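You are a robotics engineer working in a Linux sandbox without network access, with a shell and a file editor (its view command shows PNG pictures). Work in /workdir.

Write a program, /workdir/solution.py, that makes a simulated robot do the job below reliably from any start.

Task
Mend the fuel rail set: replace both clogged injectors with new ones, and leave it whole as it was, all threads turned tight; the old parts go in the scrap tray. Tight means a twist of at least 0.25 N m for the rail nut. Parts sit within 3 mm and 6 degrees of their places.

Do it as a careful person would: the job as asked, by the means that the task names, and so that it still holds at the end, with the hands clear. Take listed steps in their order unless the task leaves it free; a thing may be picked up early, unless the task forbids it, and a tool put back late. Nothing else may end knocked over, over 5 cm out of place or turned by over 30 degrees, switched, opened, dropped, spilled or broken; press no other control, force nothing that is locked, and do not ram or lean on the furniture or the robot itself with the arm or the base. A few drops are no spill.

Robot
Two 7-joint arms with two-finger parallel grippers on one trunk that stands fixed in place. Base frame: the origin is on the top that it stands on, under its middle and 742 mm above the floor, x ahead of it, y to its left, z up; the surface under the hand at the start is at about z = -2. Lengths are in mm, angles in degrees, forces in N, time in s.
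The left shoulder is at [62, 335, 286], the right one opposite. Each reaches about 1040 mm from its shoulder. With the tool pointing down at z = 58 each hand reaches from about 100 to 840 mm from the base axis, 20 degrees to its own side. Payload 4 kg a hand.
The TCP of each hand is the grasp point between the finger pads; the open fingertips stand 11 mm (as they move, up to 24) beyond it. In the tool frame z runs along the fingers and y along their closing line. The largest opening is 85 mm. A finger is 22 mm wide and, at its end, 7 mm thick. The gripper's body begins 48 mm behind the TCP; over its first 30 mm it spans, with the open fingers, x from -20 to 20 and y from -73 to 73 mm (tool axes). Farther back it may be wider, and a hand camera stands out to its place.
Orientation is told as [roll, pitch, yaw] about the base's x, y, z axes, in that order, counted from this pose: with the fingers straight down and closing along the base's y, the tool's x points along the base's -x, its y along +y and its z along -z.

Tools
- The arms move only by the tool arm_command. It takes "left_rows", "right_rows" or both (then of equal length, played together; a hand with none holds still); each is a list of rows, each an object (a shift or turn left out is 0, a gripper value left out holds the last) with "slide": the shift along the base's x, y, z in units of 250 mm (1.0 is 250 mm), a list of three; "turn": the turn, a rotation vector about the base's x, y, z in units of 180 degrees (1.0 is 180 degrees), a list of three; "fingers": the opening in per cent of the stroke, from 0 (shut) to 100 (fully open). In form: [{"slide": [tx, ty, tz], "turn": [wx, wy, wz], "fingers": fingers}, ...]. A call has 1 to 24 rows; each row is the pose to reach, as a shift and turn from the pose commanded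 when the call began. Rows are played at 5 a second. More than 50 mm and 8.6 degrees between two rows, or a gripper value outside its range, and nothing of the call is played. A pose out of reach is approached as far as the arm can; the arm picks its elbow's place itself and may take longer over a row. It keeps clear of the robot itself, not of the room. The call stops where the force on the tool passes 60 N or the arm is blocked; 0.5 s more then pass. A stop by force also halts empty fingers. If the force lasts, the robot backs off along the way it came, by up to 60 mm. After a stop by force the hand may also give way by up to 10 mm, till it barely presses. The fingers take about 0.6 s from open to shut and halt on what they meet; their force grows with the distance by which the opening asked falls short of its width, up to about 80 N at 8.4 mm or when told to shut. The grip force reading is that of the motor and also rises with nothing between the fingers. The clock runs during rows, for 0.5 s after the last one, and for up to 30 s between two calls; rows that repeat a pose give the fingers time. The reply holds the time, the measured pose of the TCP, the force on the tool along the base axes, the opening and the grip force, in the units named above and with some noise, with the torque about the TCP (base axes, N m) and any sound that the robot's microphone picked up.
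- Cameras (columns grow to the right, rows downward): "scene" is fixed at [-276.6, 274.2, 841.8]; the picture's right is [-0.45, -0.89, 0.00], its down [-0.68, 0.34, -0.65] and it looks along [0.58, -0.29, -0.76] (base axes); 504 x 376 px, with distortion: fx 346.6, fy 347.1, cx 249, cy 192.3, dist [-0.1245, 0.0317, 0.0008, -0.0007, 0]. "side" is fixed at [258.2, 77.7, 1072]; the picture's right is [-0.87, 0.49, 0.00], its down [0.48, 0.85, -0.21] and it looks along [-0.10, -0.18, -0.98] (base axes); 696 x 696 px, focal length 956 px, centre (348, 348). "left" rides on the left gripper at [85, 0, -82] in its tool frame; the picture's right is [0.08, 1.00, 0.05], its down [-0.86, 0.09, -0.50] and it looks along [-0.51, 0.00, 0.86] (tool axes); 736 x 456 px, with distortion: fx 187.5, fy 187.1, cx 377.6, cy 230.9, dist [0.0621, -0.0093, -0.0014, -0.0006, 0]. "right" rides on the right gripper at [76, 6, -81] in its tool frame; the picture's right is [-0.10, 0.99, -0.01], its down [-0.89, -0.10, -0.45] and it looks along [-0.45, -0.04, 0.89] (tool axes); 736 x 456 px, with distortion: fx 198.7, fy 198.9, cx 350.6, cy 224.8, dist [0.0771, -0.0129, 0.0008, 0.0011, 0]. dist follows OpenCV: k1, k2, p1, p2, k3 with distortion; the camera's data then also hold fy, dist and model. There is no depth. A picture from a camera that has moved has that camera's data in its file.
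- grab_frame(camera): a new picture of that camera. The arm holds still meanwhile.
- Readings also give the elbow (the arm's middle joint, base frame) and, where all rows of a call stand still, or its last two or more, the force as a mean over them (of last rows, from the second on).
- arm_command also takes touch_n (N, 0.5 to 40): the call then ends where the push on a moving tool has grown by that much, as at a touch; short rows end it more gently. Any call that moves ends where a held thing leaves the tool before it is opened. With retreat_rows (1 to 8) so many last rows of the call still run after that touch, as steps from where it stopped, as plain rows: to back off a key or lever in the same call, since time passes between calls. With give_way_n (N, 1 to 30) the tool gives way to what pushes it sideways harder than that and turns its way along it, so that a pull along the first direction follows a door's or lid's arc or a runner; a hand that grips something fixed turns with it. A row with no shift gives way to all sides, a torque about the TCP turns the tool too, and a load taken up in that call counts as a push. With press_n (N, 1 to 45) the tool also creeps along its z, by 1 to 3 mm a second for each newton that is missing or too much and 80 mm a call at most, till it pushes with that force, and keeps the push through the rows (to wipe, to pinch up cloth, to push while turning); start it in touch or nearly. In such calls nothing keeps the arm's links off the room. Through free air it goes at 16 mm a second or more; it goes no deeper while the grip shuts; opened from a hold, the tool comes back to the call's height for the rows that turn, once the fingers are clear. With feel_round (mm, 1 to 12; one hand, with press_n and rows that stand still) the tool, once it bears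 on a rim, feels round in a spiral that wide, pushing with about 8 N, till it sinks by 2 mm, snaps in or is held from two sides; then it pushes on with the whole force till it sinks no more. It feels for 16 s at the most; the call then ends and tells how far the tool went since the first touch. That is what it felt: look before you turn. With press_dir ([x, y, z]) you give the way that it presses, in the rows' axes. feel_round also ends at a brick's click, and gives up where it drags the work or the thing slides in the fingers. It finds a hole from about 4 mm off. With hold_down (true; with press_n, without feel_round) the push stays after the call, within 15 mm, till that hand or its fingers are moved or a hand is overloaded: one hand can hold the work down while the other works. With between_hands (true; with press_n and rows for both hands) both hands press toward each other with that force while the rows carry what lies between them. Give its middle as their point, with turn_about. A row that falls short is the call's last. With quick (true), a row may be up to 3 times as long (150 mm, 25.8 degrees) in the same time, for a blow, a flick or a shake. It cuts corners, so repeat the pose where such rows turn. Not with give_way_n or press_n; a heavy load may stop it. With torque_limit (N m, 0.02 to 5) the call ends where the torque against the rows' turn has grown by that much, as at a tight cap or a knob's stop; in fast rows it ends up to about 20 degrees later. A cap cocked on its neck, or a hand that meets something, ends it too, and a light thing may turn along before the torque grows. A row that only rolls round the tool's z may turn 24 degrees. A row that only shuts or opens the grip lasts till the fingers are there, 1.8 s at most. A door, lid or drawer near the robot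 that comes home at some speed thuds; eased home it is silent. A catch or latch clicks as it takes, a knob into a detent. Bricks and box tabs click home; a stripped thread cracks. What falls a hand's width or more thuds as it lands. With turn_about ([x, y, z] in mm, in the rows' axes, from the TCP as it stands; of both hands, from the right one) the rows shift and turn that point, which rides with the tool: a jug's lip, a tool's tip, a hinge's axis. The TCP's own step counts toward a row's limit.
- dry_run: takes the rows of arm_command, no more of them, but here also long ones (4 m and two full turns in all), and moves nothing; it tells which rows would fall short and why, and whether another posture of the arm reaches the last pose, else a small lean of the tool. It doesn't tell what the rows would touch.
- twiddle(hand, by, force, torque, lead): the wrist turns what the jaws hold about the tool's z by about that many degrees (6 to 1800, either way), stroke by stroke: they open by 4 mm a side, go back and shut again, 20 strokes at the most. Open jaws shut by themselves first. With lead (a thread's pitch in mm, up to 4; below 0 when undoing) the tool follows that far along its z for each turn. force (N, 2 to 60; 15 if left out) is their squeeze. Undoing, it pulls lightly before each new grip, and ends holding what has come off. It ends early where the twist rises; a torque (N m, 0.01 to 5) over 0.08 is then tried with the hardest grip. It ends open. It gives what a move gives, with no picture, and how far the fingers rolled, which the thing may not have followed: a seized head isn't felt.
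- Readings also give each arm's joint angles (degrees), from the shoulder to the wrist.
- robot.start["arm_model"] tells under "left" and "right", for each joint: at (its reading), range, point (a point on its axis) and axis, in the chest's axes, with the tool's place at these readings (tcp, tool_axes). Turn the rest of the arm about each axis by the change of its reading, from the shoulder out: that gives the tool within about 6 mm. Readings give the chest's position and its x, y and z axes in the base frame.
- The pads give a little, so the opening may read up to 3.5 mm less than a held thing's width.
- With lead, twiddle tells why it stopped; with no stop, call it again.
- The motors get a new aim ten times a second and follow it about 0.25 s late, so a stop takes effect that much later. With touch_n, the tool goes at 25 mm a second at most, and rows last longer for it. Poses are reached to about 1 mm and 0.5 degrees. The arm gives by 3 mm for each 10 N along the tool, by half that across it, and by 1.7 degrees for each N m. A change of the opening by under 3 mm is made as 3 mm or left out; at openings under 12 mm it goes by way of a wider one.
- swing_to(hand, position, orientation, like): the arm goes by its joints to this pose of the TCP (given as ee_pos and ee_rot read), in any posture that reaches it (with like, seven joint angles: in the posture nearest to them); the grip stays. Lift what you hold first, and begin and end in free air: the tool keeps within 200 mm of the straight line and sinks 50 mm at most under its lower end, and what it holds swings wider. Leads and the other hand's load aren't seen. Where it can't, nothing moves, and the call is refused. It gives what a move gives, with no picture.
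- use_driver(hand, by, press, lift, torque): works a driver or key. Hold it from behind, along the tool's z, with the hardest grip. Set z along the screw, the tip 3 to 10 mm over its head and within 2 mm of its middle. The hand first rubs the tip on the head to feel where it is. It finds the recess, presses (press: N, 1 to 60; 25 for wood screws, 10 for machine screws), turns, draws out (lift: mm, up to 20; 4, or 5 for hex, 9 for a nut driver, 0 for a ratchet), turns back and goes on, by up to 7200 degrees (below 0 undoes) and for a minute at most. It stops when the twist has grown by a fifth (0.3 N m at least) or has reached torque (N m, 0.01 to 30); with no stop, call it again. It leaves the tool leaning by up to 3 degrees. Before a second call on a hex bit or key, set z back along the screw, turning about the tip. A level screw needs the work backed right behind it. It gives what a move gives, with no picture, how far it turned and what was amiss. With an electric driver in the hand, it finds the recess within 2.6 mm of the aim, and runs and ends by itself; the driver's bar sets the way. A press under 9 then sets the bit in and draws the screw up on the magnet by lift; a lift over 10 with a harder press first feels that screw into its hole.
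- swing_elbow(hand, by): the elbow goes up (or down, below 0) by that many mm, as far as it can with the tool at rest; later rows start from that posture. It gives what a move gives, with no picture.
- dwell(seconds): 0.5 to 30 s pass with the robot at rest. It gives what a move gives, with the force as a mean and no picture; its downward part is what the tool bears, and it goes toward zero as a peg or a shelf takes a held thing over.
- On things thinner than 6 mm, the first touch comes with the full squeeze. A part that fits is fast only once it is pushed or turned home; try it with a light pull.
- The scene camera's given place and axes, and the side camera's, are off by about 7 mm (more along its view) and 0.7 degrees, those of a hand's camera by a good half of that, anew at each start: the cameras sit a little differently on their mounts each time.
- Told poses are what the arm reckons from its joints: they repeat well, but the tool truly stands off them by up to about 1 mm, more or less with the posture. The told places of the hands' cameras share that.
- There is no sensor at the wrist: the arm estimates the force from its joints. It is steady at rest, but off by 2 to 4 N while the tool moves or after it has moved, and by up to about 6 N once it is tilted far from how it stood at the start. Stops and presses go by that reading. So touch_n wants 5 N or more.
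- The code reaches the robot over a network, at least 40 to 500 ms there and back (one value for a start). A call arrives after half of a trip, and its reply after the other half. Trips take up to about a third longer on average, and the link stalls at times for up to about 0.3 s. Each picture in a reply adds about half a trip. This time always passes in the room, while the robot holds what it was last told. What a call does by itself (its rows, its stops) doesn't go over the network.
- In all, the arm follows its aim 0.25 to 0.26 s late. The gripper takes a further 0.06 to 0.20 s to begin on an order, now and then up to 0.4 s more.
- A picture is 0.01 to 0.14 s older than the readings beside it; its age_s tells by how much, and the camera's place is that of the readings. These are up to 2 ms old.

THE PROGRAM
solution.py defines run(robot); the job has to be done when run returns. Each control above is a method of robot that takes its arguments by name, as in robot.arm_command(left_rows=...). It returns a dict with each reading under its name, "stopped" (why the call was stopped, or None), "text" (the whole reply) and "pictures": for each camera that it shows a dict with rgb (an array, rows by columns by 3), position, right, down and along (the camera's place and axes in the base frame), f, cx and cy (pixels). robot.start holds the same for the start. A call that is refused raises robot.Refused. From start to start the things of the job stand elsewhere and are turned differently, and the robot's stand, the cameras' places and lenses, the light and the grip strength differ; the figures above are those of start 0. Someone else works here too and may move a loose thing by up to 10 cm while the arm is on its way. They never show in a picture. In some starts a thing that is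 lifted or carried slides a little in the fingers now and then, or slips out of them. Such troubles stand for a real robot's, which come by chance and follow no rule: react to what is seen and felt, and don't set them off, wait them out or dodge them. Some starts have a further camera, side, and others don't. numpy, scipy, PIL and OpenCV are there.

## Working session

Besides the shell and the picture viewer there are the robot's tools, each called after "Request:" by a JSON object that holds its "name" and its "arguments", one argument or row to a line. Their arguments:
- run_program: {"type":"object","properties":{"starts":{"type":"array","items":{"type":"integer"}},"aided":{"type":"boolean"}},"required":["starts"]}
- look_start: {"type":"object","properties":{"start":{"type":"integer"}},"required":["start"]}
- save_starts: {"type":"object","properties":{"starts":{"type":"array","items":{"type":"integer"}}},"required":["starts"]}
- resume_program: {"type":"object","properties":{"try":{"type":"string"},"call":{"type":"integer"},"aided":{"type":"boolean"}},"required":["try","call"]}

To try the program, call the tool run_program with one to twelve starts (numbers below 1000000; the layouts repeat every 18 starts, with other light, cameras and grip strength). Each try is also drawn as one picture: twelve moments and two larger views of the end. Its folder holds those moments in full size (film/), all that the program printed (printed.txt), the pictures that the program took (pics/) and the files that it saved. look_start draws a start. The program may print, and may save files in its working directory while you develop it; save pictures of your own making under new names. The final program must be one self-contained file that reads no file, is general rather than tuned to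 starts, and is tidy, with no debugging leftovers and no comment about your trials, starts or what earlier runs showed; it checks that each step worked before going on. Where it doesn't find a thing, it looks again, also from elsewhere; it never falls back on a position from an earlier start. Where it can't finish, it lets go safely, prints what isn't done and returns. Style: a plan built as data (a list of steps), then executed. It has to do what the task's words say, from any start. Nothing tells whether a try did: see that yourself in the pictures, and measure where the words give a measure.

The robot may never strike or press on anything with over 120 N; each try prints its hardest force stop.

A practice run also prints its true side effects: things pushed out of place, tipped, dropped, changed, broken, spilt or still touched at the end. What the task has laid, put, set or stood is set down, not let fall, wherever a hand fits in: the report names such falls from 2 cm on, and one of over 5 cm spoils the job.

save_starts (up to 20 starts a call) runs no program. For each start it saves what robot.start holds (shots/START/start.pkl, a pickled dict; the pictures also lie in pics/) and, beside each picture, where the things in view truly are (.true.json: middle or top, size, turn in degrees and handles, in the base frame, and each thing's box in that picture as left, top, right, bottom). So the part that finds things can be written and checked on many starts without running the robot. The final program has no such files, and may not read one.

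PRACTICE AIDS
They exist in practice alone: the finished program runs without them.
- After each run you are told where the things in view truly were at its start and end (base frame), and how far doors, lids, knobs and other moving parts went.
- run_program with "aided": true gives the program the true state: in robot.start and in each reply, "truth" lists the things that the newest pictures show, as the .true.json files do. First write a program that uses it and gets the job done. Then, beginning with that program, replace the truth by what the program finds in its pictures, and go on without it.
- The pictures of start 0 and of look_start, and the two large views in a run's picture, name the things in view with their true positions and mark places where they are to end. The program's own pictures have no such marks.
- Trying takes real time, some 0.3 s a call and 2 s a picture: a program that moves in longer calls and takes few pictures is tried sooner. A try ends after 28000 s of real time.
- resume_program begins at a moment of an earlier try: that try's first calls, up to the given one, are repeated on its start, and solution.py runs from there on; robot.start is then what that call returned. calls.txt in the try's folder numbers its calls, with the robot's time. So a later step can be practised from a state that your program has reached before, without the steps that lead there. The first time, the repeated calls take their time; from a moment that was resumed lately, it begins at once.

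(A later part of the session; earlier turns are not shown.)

```bash
cd /workdir/dev && cat src/i_steps.py dbg.py
```

```text
# ---------------------------------------------------------------- the steps

PITCH, STROKE, TIGHT = 1.25, 260, 0.45
PUSH_LIMIT = 52.0


def ring_offsets(*radii):
    return [(0, 0, 0)] + [turn(Z * way) @ (radius, 0, 0) for radius in radii for way in (0, 180, 60, 240, 120, 300)]


def find_everything(worker):
    worker.views += worker.survey(SURVEY if len(worker.views) == 2 else WIDER_SURVEY)
    worker.bench = Bench(worker.views)


def choose_stroke(worker, nut):
    """The hand that can best turn a nut on its stud, the heading at which its undoing stroke begins, and its span."""
    options = []
    for hand, (span, first) in itertools.product(worker.hands, ((STROKE, -130), (170, -130), (170, -85), (170, -40))):
        first += heading(nut.pose.at - hand.shoulder)
        poses = [nut.top_grasp(facing, upright(nut.pose.at)).tool for facing in np.linspace(first, first + span, 14)]
        cost = (STROKE - span) / 40 + hand.reach_to(nut.pose.at) / 300
        options.append((cost, hand, poses, nut.top_width + PLAY, first, span))
    hand, _, _, first, span = worker.choose(options, [nut, worker.bench.rail], ample=6)
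    return hand, first, span


def measure_stud(worker, hand, nut, first, span):
    """Finds a nut from three sides, and returns where its stud comes through the rail."""
    bench = worker.bench
    worker.go(hand, from_above(nut.pose.at + 55 * Z, first + span), OPEN)
    views = [worker.look(hand)]
    for _ in range(2):
        hand.roll(-span / 2)
        hand.move(hand.aim)
        views.append(worker.look(hand))
    pose = nut.find(views, 15)
    if pose is None:
        raise Trouble("the nut is not seen on its stud")
    nut.pose = pose
    x = align(views, lambda x: rail_outlines(bench.rail.pose.nudged((0, x[0], x[1], 0, 0, x[2])), bench.scale,
                                             [part for each in bench.nuts for part in each.parts()]), (2, 3, 0.5))[0]
    return np.array([*pose.at[:2], bench.spot(0, NUT_HEIGHT).at[2] + x[1]])


def take_off_nut(worker, number):
    nut = worker.bench.nuts[number]
    if nut.mounted:
        hand, first, span = choose_stroke(worker, nut)
        nut.stud, nut.span = measure_stud(worker, hand, nut, first, span), span
        grasp = nut.top_grasp(first)
        hand.set_gap(grasp.width + PLAY)
        worker.close_on(hand, nut, grasp.tool, grasp.width)
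        for turned in range(span, 12 * 360, span):
            if hand.roll(span, span / 360 * PITCH):
                raise Trouble("the nut does not turn")
            if hand.pose.at[2] > nut.top_grasp(0, upright(nut.stud)).tool.at[2] + 4 and not hand.is_held_down():
                break
            regrip(hand, -span, grasp.width)
        else:
            raise Trouble("the nut does not come off")
        hand.feel(-6 * Z)
        nut.pose = nut.home = hand.pose @ nut.top_grasp(0, upright(ORIGIN)).tool.inverse()
        nut.mounted, nut.taker = False, hand
        hand.take(nut)
        worker.check_grip(hand)
        hand.move(hand.aim.moved(25 * Z), 6)
    if worker.holder_of(nut):
        worker.check_grip(nut.taker)
        worker.park(nut.taker, [nut.taker])


def regrip(hand, angle, width):
    """Lets go of a nut, rolls the hand and grips it again."""
    hand.set_gap(width + PLAY)
    hand.roll(angle)
    hand.set_gap(0)
    if abs(hand.gap - width) > 3.5:
        raise Trouble("the nut is no longer between the fingers")


def take_off_rail(worker):
    bench, rail = worker.bench, worker.bench.rail
    if rail.mounted:
        bench.set_studs(*(nut.stud for nut in bench.nuts))
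        hand, (tool,), gap, grasp = worker.choose([(hand.reach_to(bench.tray.at) / 1000, hand, [grasp.tool], grasp.width + PLAY, grasp)
                                                   for hand in worker.hands for grasp in rail.grasps(bench.table)], [rail])
        worker.go(hand, tool.backed(35), gap)
        worker.close_on(hand, rail, tool, grasp.width)
        hand.take(rail)
        worker.check_grip(hand)
        rail.home, rail.taker = hand.pose @ hand.grip, hand
        pull_off(hand, 28)
    if worker.holder_of(rail):
        worker.check_grip(rail.taker)
        worker.park(rail.taker, [rail.taker])


def pull_off(hand, distance):
    """Draws the gripped thing straight up off the set."""
    goal, thing = hand.aim.moved(distance * Z), hand.held
    thing.mounted = False
    hand.shift(distance * Z, 2)
    if not hand.is_at(goal, 5):
        hand.leave().mounted = True
        raise Trouble(f"the {thing.name} does not come off")


def scrap_injector(worker, number):
    bench = worker.bench
    injector = bench.seated[bench.clogged_seats[number]]
    if injector.mounted:
        places = tray_places(bench, injector, injector.top_grasp(0, upright(ORIGIN)).tool.inverse(), (0,))
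        costs = {hand: min(cost + strain(hand.side, tool) for cost, tool in places) for hand in worker.hands}
        options = [(costs[hand], hand, [grasp.tool], grasp.width + PLAY, grasp)
                   for hand in worker.hands for grasp in injector.grasps(bench.table)]
        hand, (tool,), gap, grasp = worker.choose(options, [injector])
        worker.go(hand, tool.backed(35), gap)
        if injector_overlap([hand.look()], injector.pose, bench.scale) > 0.3:
            raise Trouble("the injector that was taken for clogged looks good")
        worker.close_on(hand, injector, tool, grasp.width)
        hand.take(injector)
        pull_off(hand, 30)
    hand = worker.holder_of(injector)
    if hand:
        tool = worker.choose([(cost, hand, [tool, tool.moved(40 * Z), tool.backed(35)], hand.gap + PLAY)
                              for cost, tool in tray_places(bench, injector, hand.grip, (-24, 24, 0))], least=4, ample=12)[1][0]
        worker.go(hand, tool.moved(45 * Z))
        hand.look()
        hand.move(tool.moved(20 * Z))
        if hand.feel(-20 * Z) and not hand.is_at(tool, 12):
            raise Trouble("the injector did not come down in the tray")
        worker.let_go(hand)
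        hand.look()


def tray_places(bench, injector, grip, offsets):
    """Pairs of a cost and a tool pose that lays an injector in the tray; the flatter, the better."""
    places = []
    for tilt, way, roll in itertools.product((62, 52, 40, 25, 0), range(0, 360, 30), range(0, 360, 45)):
        ahead, across = turn(Z * way) @ bench.tray.axes[:, 0], turn(Z * way) @ bench.tray.axes[:, 1]
        tool = from_above(ORIGIN, heading(ahead) + roll).turned(across * -tilt)
        lowest = np.vstack(injector.parts(tool @ grip))[:, 2].min()
        tool = tool.moved(bench.tray.at - injector.middle(tool @ grip) * (1, 1, 0) + (5 - lowest) * Z)
        cost = 3 * np.cos(np.radians(tilt)) + 0.5 * abs(tool.axes[2, 1])
        places += [(cost + (aside == 0), tool.moved(aside * across)) for aside in offsets]
    return places


def fit_new_injector(worker, number):
    bench = worker.bench
    injector, seat = bench.spares[number], bench.spot(SEATS[bench.clogged_seats[number]], SEAT_HEIGHT)
    ease = {hand: min(strain(hand.side, injector.top_grasp(facing, seat).tool) for facing in range(-150, -29, 30))
            for hand in worker.hands}

    def cost_of(hand, grasp):
        if grasp.hold == "top":
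            return min(4.0, strain(hand.side, seat @ injector.pose.inverse() @ grasp.tool))
        return min(4.0, ease[worker.other(hand)]) if grasp.hold == "nozzle" else 4.0

    for _ in range(3):
        if worker.holder_of(injector):
            break
        hand, grasp = worker.pick_up(injector, cost_of)
        if cost_of(hand, grasp) >= 4.0:
            worker.park(hand, worker.hands)
        elif grasp.hold == "nozzle":
            worker.hand_over(hand, worker.other(hand), seat)
    hand = worker.holder_of(injector)
    worker.go(hand, (seat @ hand.grip.inverse()).moved(22 * Z))
    worker.check_grip(hand)
    worker.lower_into(hand, seat @ hand.grip.inverse(), 17, 6, ring_offsets(2.0, 3.8))
    worker.check_grip(hand)
    while not hand.heard("snap") and hand.push < PUSH_LIMIT:
        hand.shift(-2 * Z)
    hand.shift(hand.push * 0.3 * Z)
    worker.check_grip(hand)
    if not hand.is_held_down():
        raise Trouble("the injector is not fast in its seat")
    worker.let_go(hand)
    injector.mounted = True
    hand.look()


def put_back_rail(worker):
    rail = worker.bench.rail
    hand = rail.taker
    if hand.held is not rail:
        worker.pick_up(rail, lambda user, grasp: strain(hand.side, rail.home @ rail.pose.inverse() @ grasp.tool)
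                       if user is hand else np.inf)
    worker.go(hand, (rail.home @ hand.grip.inverse()).moved(28 * Z))
    worker.check_grip(hand)
    tool = rail.home @ hand.grip.inverse()
    worker.lower_into(hand, tool, 21, 6, ring_offsets(1.6) + [(0, 0, 0.6), (0, 0, -0.6)])
    while hand.push < 20:
        hand.shift(-2 * Z)
    hand.shift(hand.push * 0.3 * Z)
    if not hand.is_at(tool, 2.5):
        raise Trouble("the rail is not down on its posts")
    worker.let_go(hand)
    rail.mounted = True


def put_back_nut(worker, number):
    nut = worker.bench.nuts[number]
    hand = nut.taker
    if hand.held is not nut:
        worker.pick_up(nut, lambda user, grasp: 0 if user is hand else np.inf)
    hand.grip = Pose(hand.grip.at, nut.top_grasp(0, upright(ORIGIN)).tool.inverse().axes)
    home = upright(nut.home.at, heading(nut.home.axes[:, 0]))
    worker.go(hand, (home @ hand.grip.inverse()).moved(20 * Z))
    worker.check_grip(hand)
    worker.lower_into(hand, home @ hand.grip.inverse(), 9, 1.5, ring_offsets(1.6, 3.0))
    hand.leave()
    width = nut.top_width * nut.scale
    for turned in range(nut.span, 12 * 360, nut.span):
        if hand.roll(-nut.span, -nut.span / 360 * PITCH, torque_limit=0.35):
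            break
        regrip(hand, nut.span, width)
    else:
        raise Trouble("the nut does not get tight")
    hand.set_gap(width + PLAY)
    hand.roll(hand.read("joint angles")[6] * hand.side)
    hand.readings.update(hand.robot.twiddle(hand=hand.name, by=200, force=40, torque=TIGHT, lead=PITCH))
    hand.aim = hand.pose
    if "torque asked" not in str(hand.readings["stopped"]):
        raise Trouble("the nut does not get tight")
    nut.pose, nut.mounted = upright(nut.stud), True
    worker.let_go(hand)
    hand.look()


def clear_hands(worker):
    for hand in worker.hands:
        worker.send_to_rest(hand)


PLAN = [("find the set, the tray and the new injectors", find_everything),
        ("take off the first rail nut", take_off_nut, 0),
        ("take off the second rail nut", take_off_nut, 1),
        ("take off the rail", take_off_rail),
        ("scrap the first clogged injector", scrap_injector, 0),
        ("scrap the second clogged injector", scrap_injector, 1),
        ("fit the first new injector", fit_new_injector, 0),
        ("fit the second new injector", fit_new_injector, 1),
        ("put the rail back", put_back_rail),
        ("screw the first rail nut tight", put_back_nut, 0),
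        ("screw the second rail nut tight", put_back_nut, 1),
        ("bring the hands clear", clear_hands)]
ATTEMPTS = 3


def run(robot):
    worker = Worker(robot)
    for number, (title, step, *arguments) in enumerate(PLAN):
        worker.tried.clear()
        for _ in range(ATTEMPTS):
            try:
                step(worker, *arguments)
                break
            except (Trouble, robot.Refused) as trouble:
                print(f"Trouble in the step '{title}': {trouble}.")
                worker.recover()
        else:
            print("Not done: " + "; ".join(title for title, *_ in PLAN[number:]) + ".")
            return
    print("The fuel rail set is mended.")

# ---- dev instrumentation
import builtins as _b, pickle as _p, time as _t, sys as _s
np.set_printoptions(precision=2, suppress=True, linewidth=220)
_log = open('log.txt', 'w'); _S = dict(t=0, n=0, calls=0, truth=None)
def log(*a): _b.print('%6.1f #%d' % (_S['t'], _S['calls']), *a, file=_log, flush=True)
def print(*a): log('PRINT', *a); _b.print(*a)
def _who(k=2):
    f = _s._getframe(k); names = []
    while f and len(names) < 3:
        if not f.f_code.co_name.startswith(('_', '<')) and f.f_code.co_name not in ('command',): names.append(f.f_code.co_name)
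        f = f.f_back
    return '<'.join(names)
class _Spy:
    def __init__(s, r): s.r = r; s.start = r.start; s.Refused = r.Refused; _S['truth'] = r.start.get('truth')
    def __getattr__(s, n):
        def _f(**k):
            r = getattr(s.r, n)(**k); _S['calls'] += 1; _S['t'] = r.get('t', _S['t'])
            if n == 'grab_frame': _S['truth'] = r.get('truth'); return r
            if n == 'dry_run':
                if 'every row' not in r['text']: log('   dry', _who(), r['text'][:200].replace('\n', ' | '))
                return r
            for h in ('left', 'right'):
                if h + '_rows' in k or k.get('hand') == h:
                    extra = [l[:110] for l in r['text'].split('\n') if not l.startswith(('left_', 'right_', 'chest', 't:', 'left joints', 'right joints'))]
                    log('  ', h[0].upper(), _who(), np.array(r[h + '_ee_pos']), np.array(r[h + '_ee_rot']), 'g', r[h + '_finger_gap'], 'F', np.round(r[h + '_contact_force']).astype(int), 'q', np.round(r[h + '_joint angles']).astype(int), *extra)
            return r
        return _f
_view = Hand.view
def _pp(P): return P and (P.at, P.axes)
def _saving_view(self, picture):
    v = _view(self, picture); _S['n'] += 1; w = _S.get('w')
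    d = dict(picture); d['rgb'] = cv2.imencode('.png', np.asarray(picture['rgb']))[1]
    _p.dump(dict(pic=d, hand=self.name, gap=self.gap, mount=_pp(self.mount), corr=_pp(self.correction), who=_who(), tag=_S.get('tag'), truth=_S['truth'], call=_S['calls'],
                 held={h.name: (h.held.name, _pp(h.grip)) for h in (w.hands if w else []) if h.held}, bench=w and w.bench and (_pp(w.bench.frame), w.bench.scale, [(t.name, _pp(t.pose)) for t in w.bench.things]),
                 readings={k: x for k, x in self.readings.items() if k.startswith(('left_', 'right_'))}), open('v%03d.pkl' % _S['n'], 'wb'))
    log('   view', _S['n'], self.name, _who())
    return v
Hand.view = _saving_view
def _cmp(thing, pose):
    if pose is None: return 'NONE'
    kind = thing.name.split()[-1]
    c = pose(np.array({'nut': (0, 0, 7.5), 'rail': (0, 0, 23), 'injector': (0, -5, 32)}[kind]) * thing.scale)
    T = [t for t in _S['truth'] or [] if t['name'].endswith(kind)]
    out = '%s yaw %.1f tilt %.1f' % (c.round(1), heading(pose.axes[:, 0]), angle_between(pose.axes[:, 2], Z))
    if T: t = min(T, key=lambda t: norm(c - t['centre'])); out += ' | err %s yaw %s tilt %s' % ((c - t['centre']).round(1), t['yaw'], t['tilt'])
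    return out
def _watch(cls, name, to_world=False):
    f = getattr(cls, name)
    def _g(self, *a, **k):
        t = _t.process_time(); r = f(self, *a, **k)
        log('SEE', self.name, name, _cmp(self, a[0][0][1] @ r if to_world else r), *(('grip', r.at.round(1), 'chg', *[x.round(1) for x in a[1].way_to(r)]) if to_world else ()), 'cpu %.1f' % (_t.process_time() - t)); return r
    setattr(cls, name, _g)
for _c in Thing.__subclasses__(): _watch(_c, 'find'); _watch(_c, 'refit'); _watch(_c, 'fit_in_hand', True)
def _step(title, f):
    def _g(w, *a):
        _S['w'] = w; _S['tag'] = title; log('STEP', title); return f(w, *a)
    return _g
_run = run
def run(robot):
    PLAN[:] = [(t, _step(t, f), *a) for t, f, *a in PLAN]
    try: _run(_Spy(robot))
    except Exception:
        import traceback; log('CRASH', traceback.format_exc()); _b.print('CRASH', traceback.format_exc()[-400:])
```

```bash
cd /workdir/dev && cat mock.py mock_extra.py lib.py lg.sh mk.sh mall.sh mont.py; ls ../runs | tail -20
```

```text
"""kinematic dry run of the plan: planner + python errors only"""
import glob,sys,time
for _f in sorted(glob.glob('/workdir/dev/src/[a-y]*.py')): exec(compile(open(_f).read(),_f,'exec'))
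from truth import truth,start
np.set_printoptions(precision=1,suppress=True,linewidth=200)
G=dict(v=False)
def caller(n=2): return sys._getframe(n)
def local(name):
    f=sys._getframe(1)
    while f and name not in f.f_locals: f=f.f_back
    return f and f.f_locals[name]
class R:
    class Refused(Exception): pass
    def __init__(s,i):
        s.start=start(i%18); s.r={k:v for k,v in s.start.items() if k!='pictures'}; s.t=0; s.notes=[]
        s.p={n:Pose(np.array(s.r[n+'_ee_pos']),Rotation.from_euler('xyz',s.r[n+'_ee_rot'],degrees=True).as_matrix()@DOWN) for n in ('left','right')}
    def put(s,n,p):
        sd=1 if n=='left' else -1; s.p[n]=p
        s.r.update({n+'_ee_pos':p.at,n+'_ee_rot':Rotation.from_matrix(p.axes@DOWN).as_euler('xyz',degrees=True),n+'_joint angles':joints_for(sd,p),n+'_elbow':elbow_for(sd,p),'stopped':None,'text':'heard: snap'}); return dict(s.r)
    def arm_command(s,**k):
        for n in ('left','right'):
            if n+'_rows' in k:
                rows=k[n+'_rows']; assert 1<=len(rows)<=24,len(rows); s.t+=len(rows)/5+.8; p0=last=s.p[n]
                for r in rows:
                    p=p0.moved(np.multiply(r.get('slide',ORIGIN),250)).turned(np.multiply(r.get('turn',ORIGIN),180)); a,b=last.way_to(p); last=p
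                    assert norm(a)<=50 and (norm(b)<=8.6 or norm(b)<=24 and norm(np.cross(b,p.axes[:,2]))<.5),(a,b)
                    if 'fingers' in r: s.r[n+'_finger_gap']=r['fingers']*.85 or local('width'); s.t+=.6
                return s.put(n,p)
    def dry_run(s,**k): return dict(text='every row is in reach')
    def swing_to(s,hand,position,orientation,like):
        s.t+=10; s.notes.append('SWING(%s)'%local('title')); return s.put(hand,Pose(np.array(position),Rotation.from_euler('xyz',orientation,degrees=True).as_matrix()@DOWN))
    def twiddle(s,**k): s.t+=12; return dict(s.r,stopped='torque asked')
class FV:
    def __init__(s,h): s.camera=h.pose@h.mount
    def without(s,p): return s
Hand.view=lambda s,p:FV(s); Hand.look=lambda s:FV(s); true_camera_shift=lambda v:ORIGIN
def feel(s,v,*a,**k):
    c=caller().f_code.co_name; L=caller().f_locals
    d={'park':14,'lower_into':L.get('above'),'take_off_nut':0,'unscrew':0}.get(c)
    s.shift(v if d is None else unit(v)*d,3); return d is not None
Hand.feel=feel; Hand.push=property(lambda s:G.get('push',0)); Hand.is_held_down=lambda s:caller().f_code.co_name not in('take_off_nut','unscrew')
_shift=Hand.shift
def shift(s,v,*a,**k):
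    c=caller().f_code.co_name
    if c in('put_back_rail','fit_new_injector'): G['push']=30*(v[2]<0); return False
    return _shift(s,v,*a,**k)
Hand.shift=shift
_roll=Hand.roll
def roll(s,*a,**k): _roll(s,*a,**k); return 'torque_limit' in k and local('turned')>2200
Hand.roll=roll
for c in (Nut,Rail,Injector): c.find=lambda s,*a:s.pose; c.refit=lambda s,*a:s.pose
Thing.fit_in_hand=lambda s,v,g:g; align=lambda v,sh,sp,*a:(sh(np.zeros(len(sp))),(np.zeros(len(sp)),np.ones(3)))[1]; injector_overlap=lambda *a:0
def binit(s,views):
    i=G['i']; rng=np.random.default_rng(i); T=truth(i%18); g=lambda n:[t for t in T if t['name']==n]
    r=g('fuel rail')[0]; s.scale=sc=r['size'][0]/339; s.frame=upright([*r['centre'][:2],r['centre'][2]-123*sc],r['yaw']); z=s.table
    s.rail=Rail(s.spot(0,RAIL_HEIGHT),sc); s.nuts=[Nut(s.spot(x,NUT_HEIGHT),sc) for x in STUDS]; s.seated=[Injector(s.spot(x,SEAT_HEIGHT),sc) for x in SEATS]
    l=min(g('leaflet'),key=lambda t:t['centre'][0]); s.leaflet=(upright([*l['centre'][:2],z],l['yaw'])@upright(-l['size'][1]/2*Y))(LEAFLET*(l['size'][0]/2+35,1,1))
    s.clogged_seats=sorted(int(np.argmin([norm(x.middle()-t['centre']) for x in s.seated])) for t in g('clogged injector'))
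    if len(s.clogged_seats)<2 or i>=18: s.clogged_seats=sorted(rng.choice(4,2,False))
    t=g('scrap tray')[0]; s.tray=upright([*t['centre'][:2],z],t['yaw']); s.tray_size=np.array(t['size'])/(2,2,1); s.holder=s.spot(-rng.uniform(250,290),0)
    def lying(c):
        A=turn(Z*rng.uniform(0,360))@turn(Y*90)@turn(Z*rng.choice((10,170))); return Pose(np.array([*c[:2],z+9.9*sc])-A[:,2]*32*sc,A)
    s.spares=[]; s.things=[s.rail,*s.nuts,*s.seated]
    for t in [t for t in g('port injector') if t['centre'][2]<55]:
        S=Solid(s.parts([])+STAND_PARTS)
        while True:
            c=t['centre'] if i<18 else s.frame((rng.uniform(-375,86),rng.uniform(-176,164),0))
            P=max([lying(c) for _ in range(12 if i<18 else 1)],key=lambda P:min(3,S.clearance(np.vstack(P.place(INJECTOR,sc)))))
            if i<18 or S.clearance(np.vstack(P.place(INJECTOR,sc)))>2: break
        if i<18 and t['tilt']<20: P=upright([*t['centre'][:2],z],t['yaw'])
        s.spares.append(Injector(P,sc,False)); s.things.append(s.spares[-1])
    s.chart=Chart((60,700),(-480,480),z,5); s.bare=(abs(s.frame.local(s.chart.points)[...,:2])<(520,380)).all(2)
Bench.__init__=binit
_ch=cheapest
def cheapest(options,room_of,*a):
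    b=_ch(options,room_of,*a); c=[o[0] for o in options if o[1] is b][0]; f=caller(); f=f.f_back if f.f_code.co_name=='choose' else f
    G['log'].append('%s %s c%.1f r%.0f %s'%(f.f_code.co_name,b[0].name[0] if isinstance(b[0],Hand) else '',c,room_of(b),b[-1].hold if isinstance(b[-1],Grasp) else ''))
    if G['v']: print('     ',G['log'][-1],(b[1][0] if isinstance(b[0],Hand) else b[0]).at,round(angle_between((b[1][0] if isinstance(b[0],Hand) else b[0]).axes[:,2],-Z)))
    if isinstance(b[-1],Grasp) and b[-1].hold!='top' and f.f_locals.get('keep'): G['r'].notes.append('%s:%s r%.0f'%(b[0].name[0],b[-1].hold,room_of(b)))
    return b
exec(open('/workdir/dev/mock_extra.py').read())
if __name__=='__main__':
    G['v']=len(sys.argv)==2
    for i in map(int,sys.argv[1:]):
        r=R(i); G.update(i=i,log=[],r=r); t=time.time(); print(i,end=' ',flush=True); run(r); print('      sim %.0f cpu %.0f'%(r.t,time.time()-t),*r.notes,flush=True)

_se=Hand.search
def search(s,*a):
    t=time.time(); r=_se(s,*a); G['r'].notes.append('S%s/%.0fs'%(r and len(r),time.time()-t)); return r
Hand.search=search
import glob as _g
for _f in sorted(_g.glob('/workdir/dev/src/[a-y]*.py')): exec(compile(open(_f).read(),_f,'exec'))
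np.set_printoptions(precision=2,suppress=True,linewidth=200)
from mont import mont
def vzoom(view, at, size=80, px=400, up=(0,0,1), parts=(), covers=(), hulls=(), pts=(), gain=1.0, img=None):
    at=np.asarray(at,float); eye=view.camera.at; v=at-eye; D=norm(v); v=v/D
    r=unit(np.cross(v,up)); d=np.cross(v,r); g=(np.arange(px)-px/2+.5)/px*size
    uv=view.project(at+g[None,:,None]*r+g[:,None,None]*d).astype(np.float32)
    src=np.clip(view.rgb[...,::-1]*gain,0,255).astype(np.uint8) if img is None else img
    im=cv2.remap(src,uv[...,0],uv[...,1],cv2.INTER_CUBIC)
    def pp(P):
        c=(np.asarray(P,float)-eye)@np.array([r,d,v]).T; return c[:,:2]/np.maximum(c[:,2:],1)*D/size*px+px/2-.5
    if len(parts):
        w,n=outline(view,parts,covers)
        for p in pp(w@np.vstack(parts)): cv2.circle(im,tuple((p*16).astype(int)),12,(0,0,255),-1,cv2.LINE_AA,4)
    for h in hulls: cv2.polylines(im,[cv2.convexHull((pp(h)*16).astype(np.int32))],True,(0,255,255),1,cv2.LINE_AA,4)
    if len(pts):
        for p in pp(pts): cv2.circle(im,tuple((p*16).astype(int)),24,(255,0,255),-1,cv2.LINE_AA,4)
    return im
def fixed(p): return View(p,camera_of(p))
import pickle
def loadview(f, corr=None):
    d=pickle.load(open(f,'rb')); p=dict(d['pic']); p['rgb']=cv2.imdecode(p['rgb'],1)
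    v=View(p,camera_of(p)@(corr or Pose(*d['corr']))); v.mount=Pose(*d['mount']); v.tool=camera_of(p)@v.mount.inverse(); v=v.without([v.tool(x) for x in gripper_parts(d['gap'])])
    v.d=d; v.pic=p; v.tag=d['tag']; v.hand=d['hand']; v.gap=d['gap']; v.file=f
    return v
def views(run): return [loadview(f) for f in sorted(_g.glob(f'/workdir/runs/{run}/v*.pkl'))]
def rtruth(run): return pickle.load(open(f'/workdir/runs/{run}/truth.pkl','rb'))
def vortho(v,z=0,x=(-150,750),y=(-800,800),mm=3,img=None):
    P=np.stack(np.broadcast_arrays(np.arange(x[1],x[0],-mm)[:,None],np.arange(y[1],y[0],-mm)[None],z),-1).astype(float); uv=v.project(P).astype(np.float32)
    src=np.clip(v.rgb[...,::-1]*v.clear[...,None],0,255).astype(np.uint8) if img is None else img
    return cv2.remap(src,uv[...,0],uv[...,1],cv2.INTER_LINEAR)
def bgr(v): return np.clip(v.rgb[...,::-1],0,255).astype(np.uint8)
SURV=['015_start2']+['016_start%d'%i for i in (0,3,7,9,13,16)]

def armparts(v):
    out=[]
    for n in ('left','right'):
        h=Hand.__new__(Hand); h.name=n; h.side=1 if n=='left' else -1; h.readings=v.d['readings']; h.held=None
        out+=h.parts() if n!=v.hand else h.arm_parts()
    return out
def survey(r,tags=('start','rest','inner','front')): return [v.without(armparts(v)+STAND_PARTS) for v in views(r) if v.tag in tags]
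def tfix(r):
    T=rtruth(r); N=sorted([np.array(t['centre']) for t in T if t['name']=='rail nut'],key=lambda p:-p[1]); s=norm((N[1]-N[0])[:2])/316
    rail=[t for t in T if t['name']=='fuel rail'][0]
    return upright([*((N[0]+N[1])/2)[:2],rail['centre'][2]-123*s],heading(N[1]-N[0])),s
def seatedparts(F,s): return [p for x in SEATS for p in (F@upright(np.array([x,0,SEAT_HEIGHT])*s)).place(INJECTOR_BODY,s)]
def flat(v,P,a,b,ra,rb,s,k=8,step=5,gain=1.3):
    A=np.arange(ra[0]*k,ra[1]*k)/k; B=np.arange(rb[1]*k,rb[0]*k,-1)/k
    uv=v.project(P(s*(A[None,:,None]*np.array(a)+B[:,None,None]*np.array(b)))).astype(np.float32)
    im=cv2.remap(np.clip(v.rgb[...,::-1]*gain,0,255).astype(np.uint8),uv[...,0],uv[...,1],cv2.INTER_CUBIC); g=im.copy()
    for i,x in enumerate(A):
        if x%step==0: cv2.line(g,(i,0),(i,len(B)),(0,255,255),1)
    for i,x in enumerate(B):
        if x%step==0: cv2.line(g,(0,i),(len(A),i),(0,255,255),1)
    im=cv2.addWeighted(im,.85,g,.15,0)
    for i,x in enumerate(A):
        if x%(2*step)==0: cv2.putText(im,str(int(x)),(i+1,10),0,.35,(0,0,255))
    for i,x in enumerate(B):
        if x%(2*step)==0: cv2.putText(im,str(int(x)),(1,i-1),0,.35,(0,0,255))
    return im
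def V(run,n): return loadview(f'/workdir/runs/{run}/v{n:03d}.pkl')
def meta(run): return [(int(f[-7:-4]),pickle.load(open(f,'rb'))) for f in sorted(_g.glob(f'/workdir/runs/{run}/v*.pkl'))]
def runs(p): return [f.split('/')[-1] for f in sorted(_g.glob(f'/workdir/runs/{p}_start*'))]
def sel(p,who='',tag=''): return [V(r,n) for r in runs(p) for n,d in meta(r) if who in d['who'] and tag in (d['tag'] or '')]
def held(v): return v.tool@Pose(*v.d['held'][v.hand][1])
def scale(v): return v.d['bench'][1]
def frame(v): return Pose(*v.d['bench'][0])
def label(im,v,t=''): cv2.putText(im,v.file.split('/')[-2].replace('_start',' s')+' '+v.file[-7:-4]+' '+t,(3,13),0,.45,(0,255,255)); return im
#!/bin/bash
# lg.sh run from to : compact log lines between call numbers
awk -v a=$2 -v b=$3 '{n=substr($2,2)+0} n>=a && n<=b' /workdir/runs/$1/log.txt | sed 's/  */ /g; s/\[ /[/g; s/ \]/]/g; s/cpu.*//; s/stopped: //; s/^ *[0-9.]* //' | ( [ -z "$Q" ] && sed 's/ q \[[^]]*\]//' || cat ) | cut -c1-${W:-170}
#!/bin/bash
# mk.sh [experiment.py] : builds solution.py with instrumentation
cd /workdir/dev; (for f in src/[a-z]*.py; do cat $f; echo; echo; done; cat dbg.py $@) > ../solution.py; python3 -c "compile(open('/workdir/solution.py').read(),'s','exec')"; date
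a=${1:-0}; n=${2:-18}; export OMP_NUM_THREADS=1 OPENBLAS_NUM_THREADS=1
(python3 mock.py $(seq $a $((a+n/2-1))) > /tmp/m1 2>&1 &  python3 mock.py $(seq $((a+n/2)) $((a+n-1))) > /tmp/m2 2>&1; wait); cat /tmp/m1 /tmp/m2 | grep -v "^Trouble\|^Not done" | sed -z 's/The fuel rail set is mended.\n */ok /g' | cut -c1-200
import sys, cv2, numpy as np
def mont(files, out, cols=2, scale=1.0, crop=None, flip=False, label=True):
    ims=[]
    for f in files:
        im = cv2.imread(f) if isinstance(f,str) else f
        if crop: im = im[crop[1]:crop[3], crop[0]:crop[2]]
        if flip: im = im[::-1, ::-1]
        im = cv2.resize(im, None, fx=scale, fy=scale, interpolation=cv2.INTER_CUBIC if scale>=1 else cv2.INTER_AREA)
        if label and isinstance(f,str): cv2.putText(im, f.split('/')[-1][:-4], (3,14), 0, 0.5, (0,255,255), 1)
        ims.append(im)
    h=max(i.shape[0] for i in ims); w=max(i.shape[1] for i in ims)
    ims=[cv2.copyMakeBorder(i,0,h-i.shape[0],0,w-i.shape[1],0) for i in ims]
    while len(ims)%cols: ims.append(np.zeros_like(ims[0]))
    cv2.imwrite(out, np.vstack([np.hstack(ims[i:i+cols]) for i in range(0,len(ims),cols)]))
009_start0
010_start0
011_start0
012_start0
013_start0
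014_start0
015_start1
015_start2
016_start0
016_start13
016_start16
016_start3
016_start7
016_start9
017_start0
017_start11
017_start13
017_start2
017_start3
017_start7
```

```bash
cd /workdir/dev && for r in 0 2 3 7 11 13; do echo "== $r"; grep -E "STEP|PRINT|CRASH" ../runs/017_start$r/log.txt | cut -c1-150 | tail -9; done; ls ../runs/017_start0 | head -20
```

```text
== 0
 343.9 #179 STEP scrap the first clogged injector
 387.6 #204 STEP scrap the second clogged injector
 418.1 #223 STEP fit the first new injector
 509.9 #281 STEP fit the second new injector
 600.5 #342 STEP put the rail back
 662.2 #383 STEP screw the first rail nut tight
 823.9 #452 STEP screw the second rail nut tight
 970.6 #514 STEP bring the hands clear
 976.0 #516 PRINT The fuel rail set is mended.
== 2
 572.4 #335 STEP fit the second new injector
 621.3 #383 STEP put the rail back
 667.6 #420 STEP screw the first rail nut tight
 676.1 #427 PRINT Trouble in the step 'screw the first rail nut tight': the nut is not where it was.
 678.6 #429 STEP screw the first rail nut tight
 691.6 #437 PRINT Trouble in the step 'screw the first rail nut tight': the nut is not where it was.
 694.0 #439 STEP screw the first rail nut tight
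 700.2 #445 PRINT Trouble in the step 'screw the first rail nut tight': the nut is not where it was.
 702.7 #447 PRINT Not done: screw the first rail nut tight; screw the second rail nut tight; bring the hands clear.
== 3
 382.8 #189 STEP scrap the first clogged injector
 416.7 #210 STEP scrap the second clogged injector
 455.7 #233 STEP fit the first new injector
 499.9 #260 PRINT Trouble in the step 'fit the first new injector': the fingers met something on their way to the injector.
 505.1 #263 STEP fit the first new injector
 521.6 #271 PRINT Trouble in the step 'fit the first new injector': the left arm was stopped on its way.
 523.0 #272 STEP fit the first new injector
 526.0 #275 PRINT Trouble in the step 'fit the first new injector': the left arm was stopped on its way.
 527.5 #276 PRINT Not done: fit the first new injector; fit the second new injector; put the rail back; screw the first rail nut tight; screw the seco
== 7
 515.7 #234 PRINT Trouble in the step 'scrap the second clogged injector': the injector did not come down in the tray.
 517.5 #235 STEP scrap the second clogged injector
 531.3 #244 STEP fit the first new injector
 586.7 #265 PRINT Trouble in the step 'fit the first new injector': the fingers did not shut on the injector.
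 590.0 #267 STEP fit the first new injector
 642.7 #290 PRINT Trouble in the step 'fit the first new injector': the fingers did not shut on the injector.
 645.8 #292 STEP fit the first new injector
 893.1 #434 PRINT Trouble in the step 'fit the first new injector': the injector does not go into its place.
 894.9 #435 PRINT Not done: fit the first new injector; fit the second new injector; put the rail back; screw the first rail nut tight; screw the seco
== 11
 500.2 #236 PRINT Trouble in the step 'scrap the second clogged injector': the injector did not come down in the tray.
 501.9 #237 STEP scrap the second clogged injector
 518.6 #246 STEP fit the first new injector
 734.4 #387 PRINT Trouble in the step 'fit the first new injector': the injector does not go into its place.
 736.1 #388 STEP fit the first new injector
 881.4 #500 PRINT Trouble in the step 'fit the first new injector': the injector does not go into its place.
 883.1 #501 STEP fit the first new injector
1010.6 #598 PRINT Trouble in the step 'fit the first new injector': the injector does not go into its place.
1012.3 #599 PRINT Not done: fit the first new injector; fit the second new injector; put the rail back; screw the first rail nut tight; screw the seco
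== 13
 323.9 #173 STEP scrap the first clogged injector
 362.4 #196 STEP scrap the second clogged injector
 395.4 #217 STEP fit the first new injector
 436.9 #246 PRINT Trouble in the step 'fit the first new injector': the injector is not fast in its seat.
 438.3 #247 STEP fit the first new injector
 447.3 #258 PRINT Trouble in the step 'fit the first new injector': the injector is not fast in its seat.
 448.7 #259 STEP fit the first new injector
 460.6 #273 PRINT Trouble in the step 'fit the first new injector': the injector is not fast in its seat.
 462.0 #274 PRINT Not done: fit the first new injector; fit the second new injector; put the rail back; screw the first rail nut tight; screw the seco
calls.txt
film
film.png
log.txt
pics
printed.txt
solution.py
v001.pkl
v002.pkl
v003.pkl
v004.pkl
v005.pkl
v006.pkl
v007.pkl
v008.pkl
v009.pkl
v010.pkl
v011.pkl
v012.pkl
v013.pkl
```

```bash
cd /workdir/dev && grep -n "STEP" ../runs/017_start0/log.txt; W=190 ./lg.sh 017_start0 250 305
```

```text
3:   0.0 #0 STEP find the set, the tray and the new injectors
22:  56.1 #25 STEP take off the first rail nut
83: 169.5 #84 STEP take off the second rail nut
160: 313.3 #160 STEP take off the rail
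180: 343.9 #179 STEP scrap the first clogged injector
203: 387.6 #204 STEP scrap the second clogged injector
221: 418.1 #223 STEP fit the first new injector
279: 509.9 #281 STEP fit the second new injector
340: 600.5 #342 STEP put the rail back
381: 662.2 #383 STEP screw the first rail nut tight
449: 823.9 #452 STEP screw the second rail nut tight
510: 970.6 #514 STEP bring the hands clear
#250 view 30 left look<look_between<hand_over
#251 view 31 right look<look_between<hand_over
#251 SEE injector refit [278.7 4.6 320.5] yaw -46.6 tilt 15.4 | err [0.7 -0.4 0.5] yaw -49.0 tilt 16 
#252 L follow<move<settle [290.2 24.7 383.8] [-6.3 14.1 41.6] g 36.9 F [2 1 0]
#253 L follow<move<settle [289.7 23.7 383.8] [-6.3 14.1 41.6] g 36.9 F [1 2 1]
#254 L shift<feel<close_on [287.3 18.7 364.7] [-6.3 14.1 42.1] g 36.9 F [3 0 1]
#255 L set_gap<close_on<hand_over [287.3 18.7 365.3] [-6.3 14.1 42.1] g 12.7 F [0 1 2]
#256 R set_gap<let_go<hand_over [289. -11.6 304.4] [52.1 -75.7 66.7] g 30.7 F [-1 2 1]
#257 R follow<move<let_go [306.1 -41.9 309.4] [51.9 -75.7 66.8] g 30.7 F [-1 2 2]
#258 view 32 left look<look_between<hand_over
#259 view 33 right look<look_between<hand_over
#259 SEE injector fit_in_hand [278.4 4.4 320.2] yaw -50.6 tilt 14.5 | err [-0.6 -0.6 0.2] yaw -49.0 tilt 16 grip [-0.2 0. 77.9] chg [-0.2 0. 0.3] [-0. -0.9 4.3] 
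#260 R follow<move<travel [313.1 -54.6 311.9] [52. -75.7 66.7] g 30.7 F [-1 2 1]
#262 R follow<travel<travel [279.6 -480.2 380.3] [-0.1 0.2 89.9] g 30.7 F [-2 3 -1]
#264 L follow<travel<travel [242.1 -58.5 139.3] [0.1 0.9 14.3] g 12.7 F [0 1 2]
#265 view 34 left look<check_grip<fit_new_injector
#265 SEE injector fit_in_hand [235.6 -59.8 92.7] yaw -78.7 tilt 1.6 | err [-1.4 -0.8 0.7] yaw -79.0 tilt 2 grip [1.5 0. 77.5] chg [1.6 0. -0.4] [0. 1.7 -1.3] 
#266 L follow<move<settle [241.8 -59.2 134.3] [0.1 -0.5 12.4] g 12.7 F [1 2 0]
#267 L follow<move<settle [241.8 -58.3 134.1] [-0.2 -0.9 12.9] g 12.7 F [2 -1 0]
#268 L follow<move<settle [241.2 -58.9 133.7] [0.1 -0.5 12.9] g 12.7 F [0 -1 0]
#269 L follow<move<settle [241.8 -58. 134.9] [-0.2 -0.9 12.4] g 12.7 F [0 -1 0]
#270 L shift<feel<lower_into [241.3 -58.3 120.] [-0.2 -0.9 12.4] g 12.7 F [0 0 3] stopped in row 11 (left hand): the force on the tool changed by as much as was asked; the commanded pose now
#271 view 35 left look<check_grip<fit_new_injector
#271 SEE injector fit_in_hand [236.3 -59.2 73.1] yaw -81.9 tilt 0.8 | err [-0.7 -0.2 0.1] yaw -81.0 tilt 1 grip [1.1 0. 77.5] chg [-0.4 0. -0.] [0. -0.6 1.3] 
#272 L shift<fit_new_injector<run [241.2 -58.6 119.8] [-0.2 -0.9 12.4] g 12.7 F [0 1 6]
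#273 L shift<fit_new_injector<run [241.2 -58.8 119.7] [-0.1 -0.9 12.4] g 12.7 F [0 2 10]
#274 L shift<fit_new_injector<run [240.1 -58. 118.8] [-0.4 -1. 12.4] g 12.7 F [-2 2 11] heard: snap
#275 L shift<fit_new_injector<run [240.1 -58. 118.8] [-0.3 -0.9 12.4] g 12.7 F [-1 2 6]
#276 view 36 left look<check_grip<fit_new_injector
#276 SEE injector fit_in_hand [236. -58.9 72.1] yaw -80.6 tilt 2.9 | err [-1. 0.1 0.1] yaw -81.0 tilt 0 grip [-0.9 0. 77.1] chg [-2. 0. -0.3] [0. -2.1 -1.3] 
#277 L shift<is_held_down<fit_new_injector [240.2 -58. 118.8] [-0.3 -0.9 12.4] g 12.7 F [-1 0 1]
#278 L shift<is_held_down<fit_new_injector [240.2 -58. 118.8] [-0.3 -0.8 12.4] g 12.7 F [-2 2 3]
#279 L set_gap<let_go<fit_new_injector [240.1 -58.1 118.9] [-0.3 -0.9 12.4] g 24.4 F [2 0 0]
#280 L follow<move<let_go [241.3 -58.2 152.7] [-0.3 -0.9 12.4] g 24.4 F [2 0 1]
#281 view 37 left look<fit_new_injector<run
#281 STEP fit the second new injector
#282 L follow<move<travel [240.6 -57.9 167.9] [-0.3 -0.9 12.4] g 24.4 F [1 0 0]
#284 L follow<travel<travel [282.3 142.5 127.6] [0.1 -0.1 30.3] g 85.3 F [2 0 0]
#285 view 38 left look<look<close_views
#287 L follow<travel<travel [282.9 142.4 186.8] [0.1 0. -179.9] g 85.3 F [2 0 1]
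#288 L follow<travel<travel [282.5 142.9 127.4] [0.1 0. 180.] g 85.3 F [0 -1 -1]
#289 view 39 left look<look<close_views
#289 SEE injector find [277.4 149.1 6.2] yaw 60.9 tilt 94.8 | err [-1.6 1.1 -1.8] yaw 59.0 tilt 94 
#291 L follow<travel<travel [280. 480.2 379.5] [-0.1 0. -89.8] g 85.3 F [1 -1 0]
#293 R follow<travel<travel [282.8 159.5 164.6] [9.2 -12.8 164.5] g 28.1 F [-1 2 -1]
#294 R follow<travel<travel [271.2 154.4 65.9] [9.1 -12.8 164.5] g 28.1 F [-1 2 -1]
#295 view 40 right look<look<pick_up
#295 SEE injector refit [277.2 148.7 6.7] yaw 61.4 tilt 93.9 | err [-1.8 0.7 -1.3] yaw 59.0 tilt 94 
#296 R follow<move<settle [265. 153.1 46.6] [9.2 -12.8 166.8] g 28.1 F [-1 1 -1]
#297 R follow<move<settle [266.9 151.3 46.4] [9.2 -12.8 166.8] g 28.1 F [-1 0 -2]
#298 R follow<move<settle [265.6 151.9 46.3] [9.2 -12.8 166.8] g 28.1 F [-1 1 -2]
#299 R shift<feel<close_on [260.8 150.5 27.3] [9.2 -12.8 166.8] g 28.1 F [-1 2 -1]
#300 R set_gap<close_on<pick_up [260.8 150.5 27.3] [9.2 -12.8 166.8] g 17.2 F [-2 2 0]
#301 R follow<move<pick_up [260.2 150.5 57.4] [9.2 -12.8 166.8] g 17.2 F [-1 0 -3]
#302 R follow<move<travel [275.5 156.6 115.5] [9.2 -12.8 166.8] g 17.2 F [-2 1 -2]
#304 R follow<travel<travel [271.4 12.6 307.5] [35.7 8.2 -116.2] g 17.2 F [-1 1 -2]
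```

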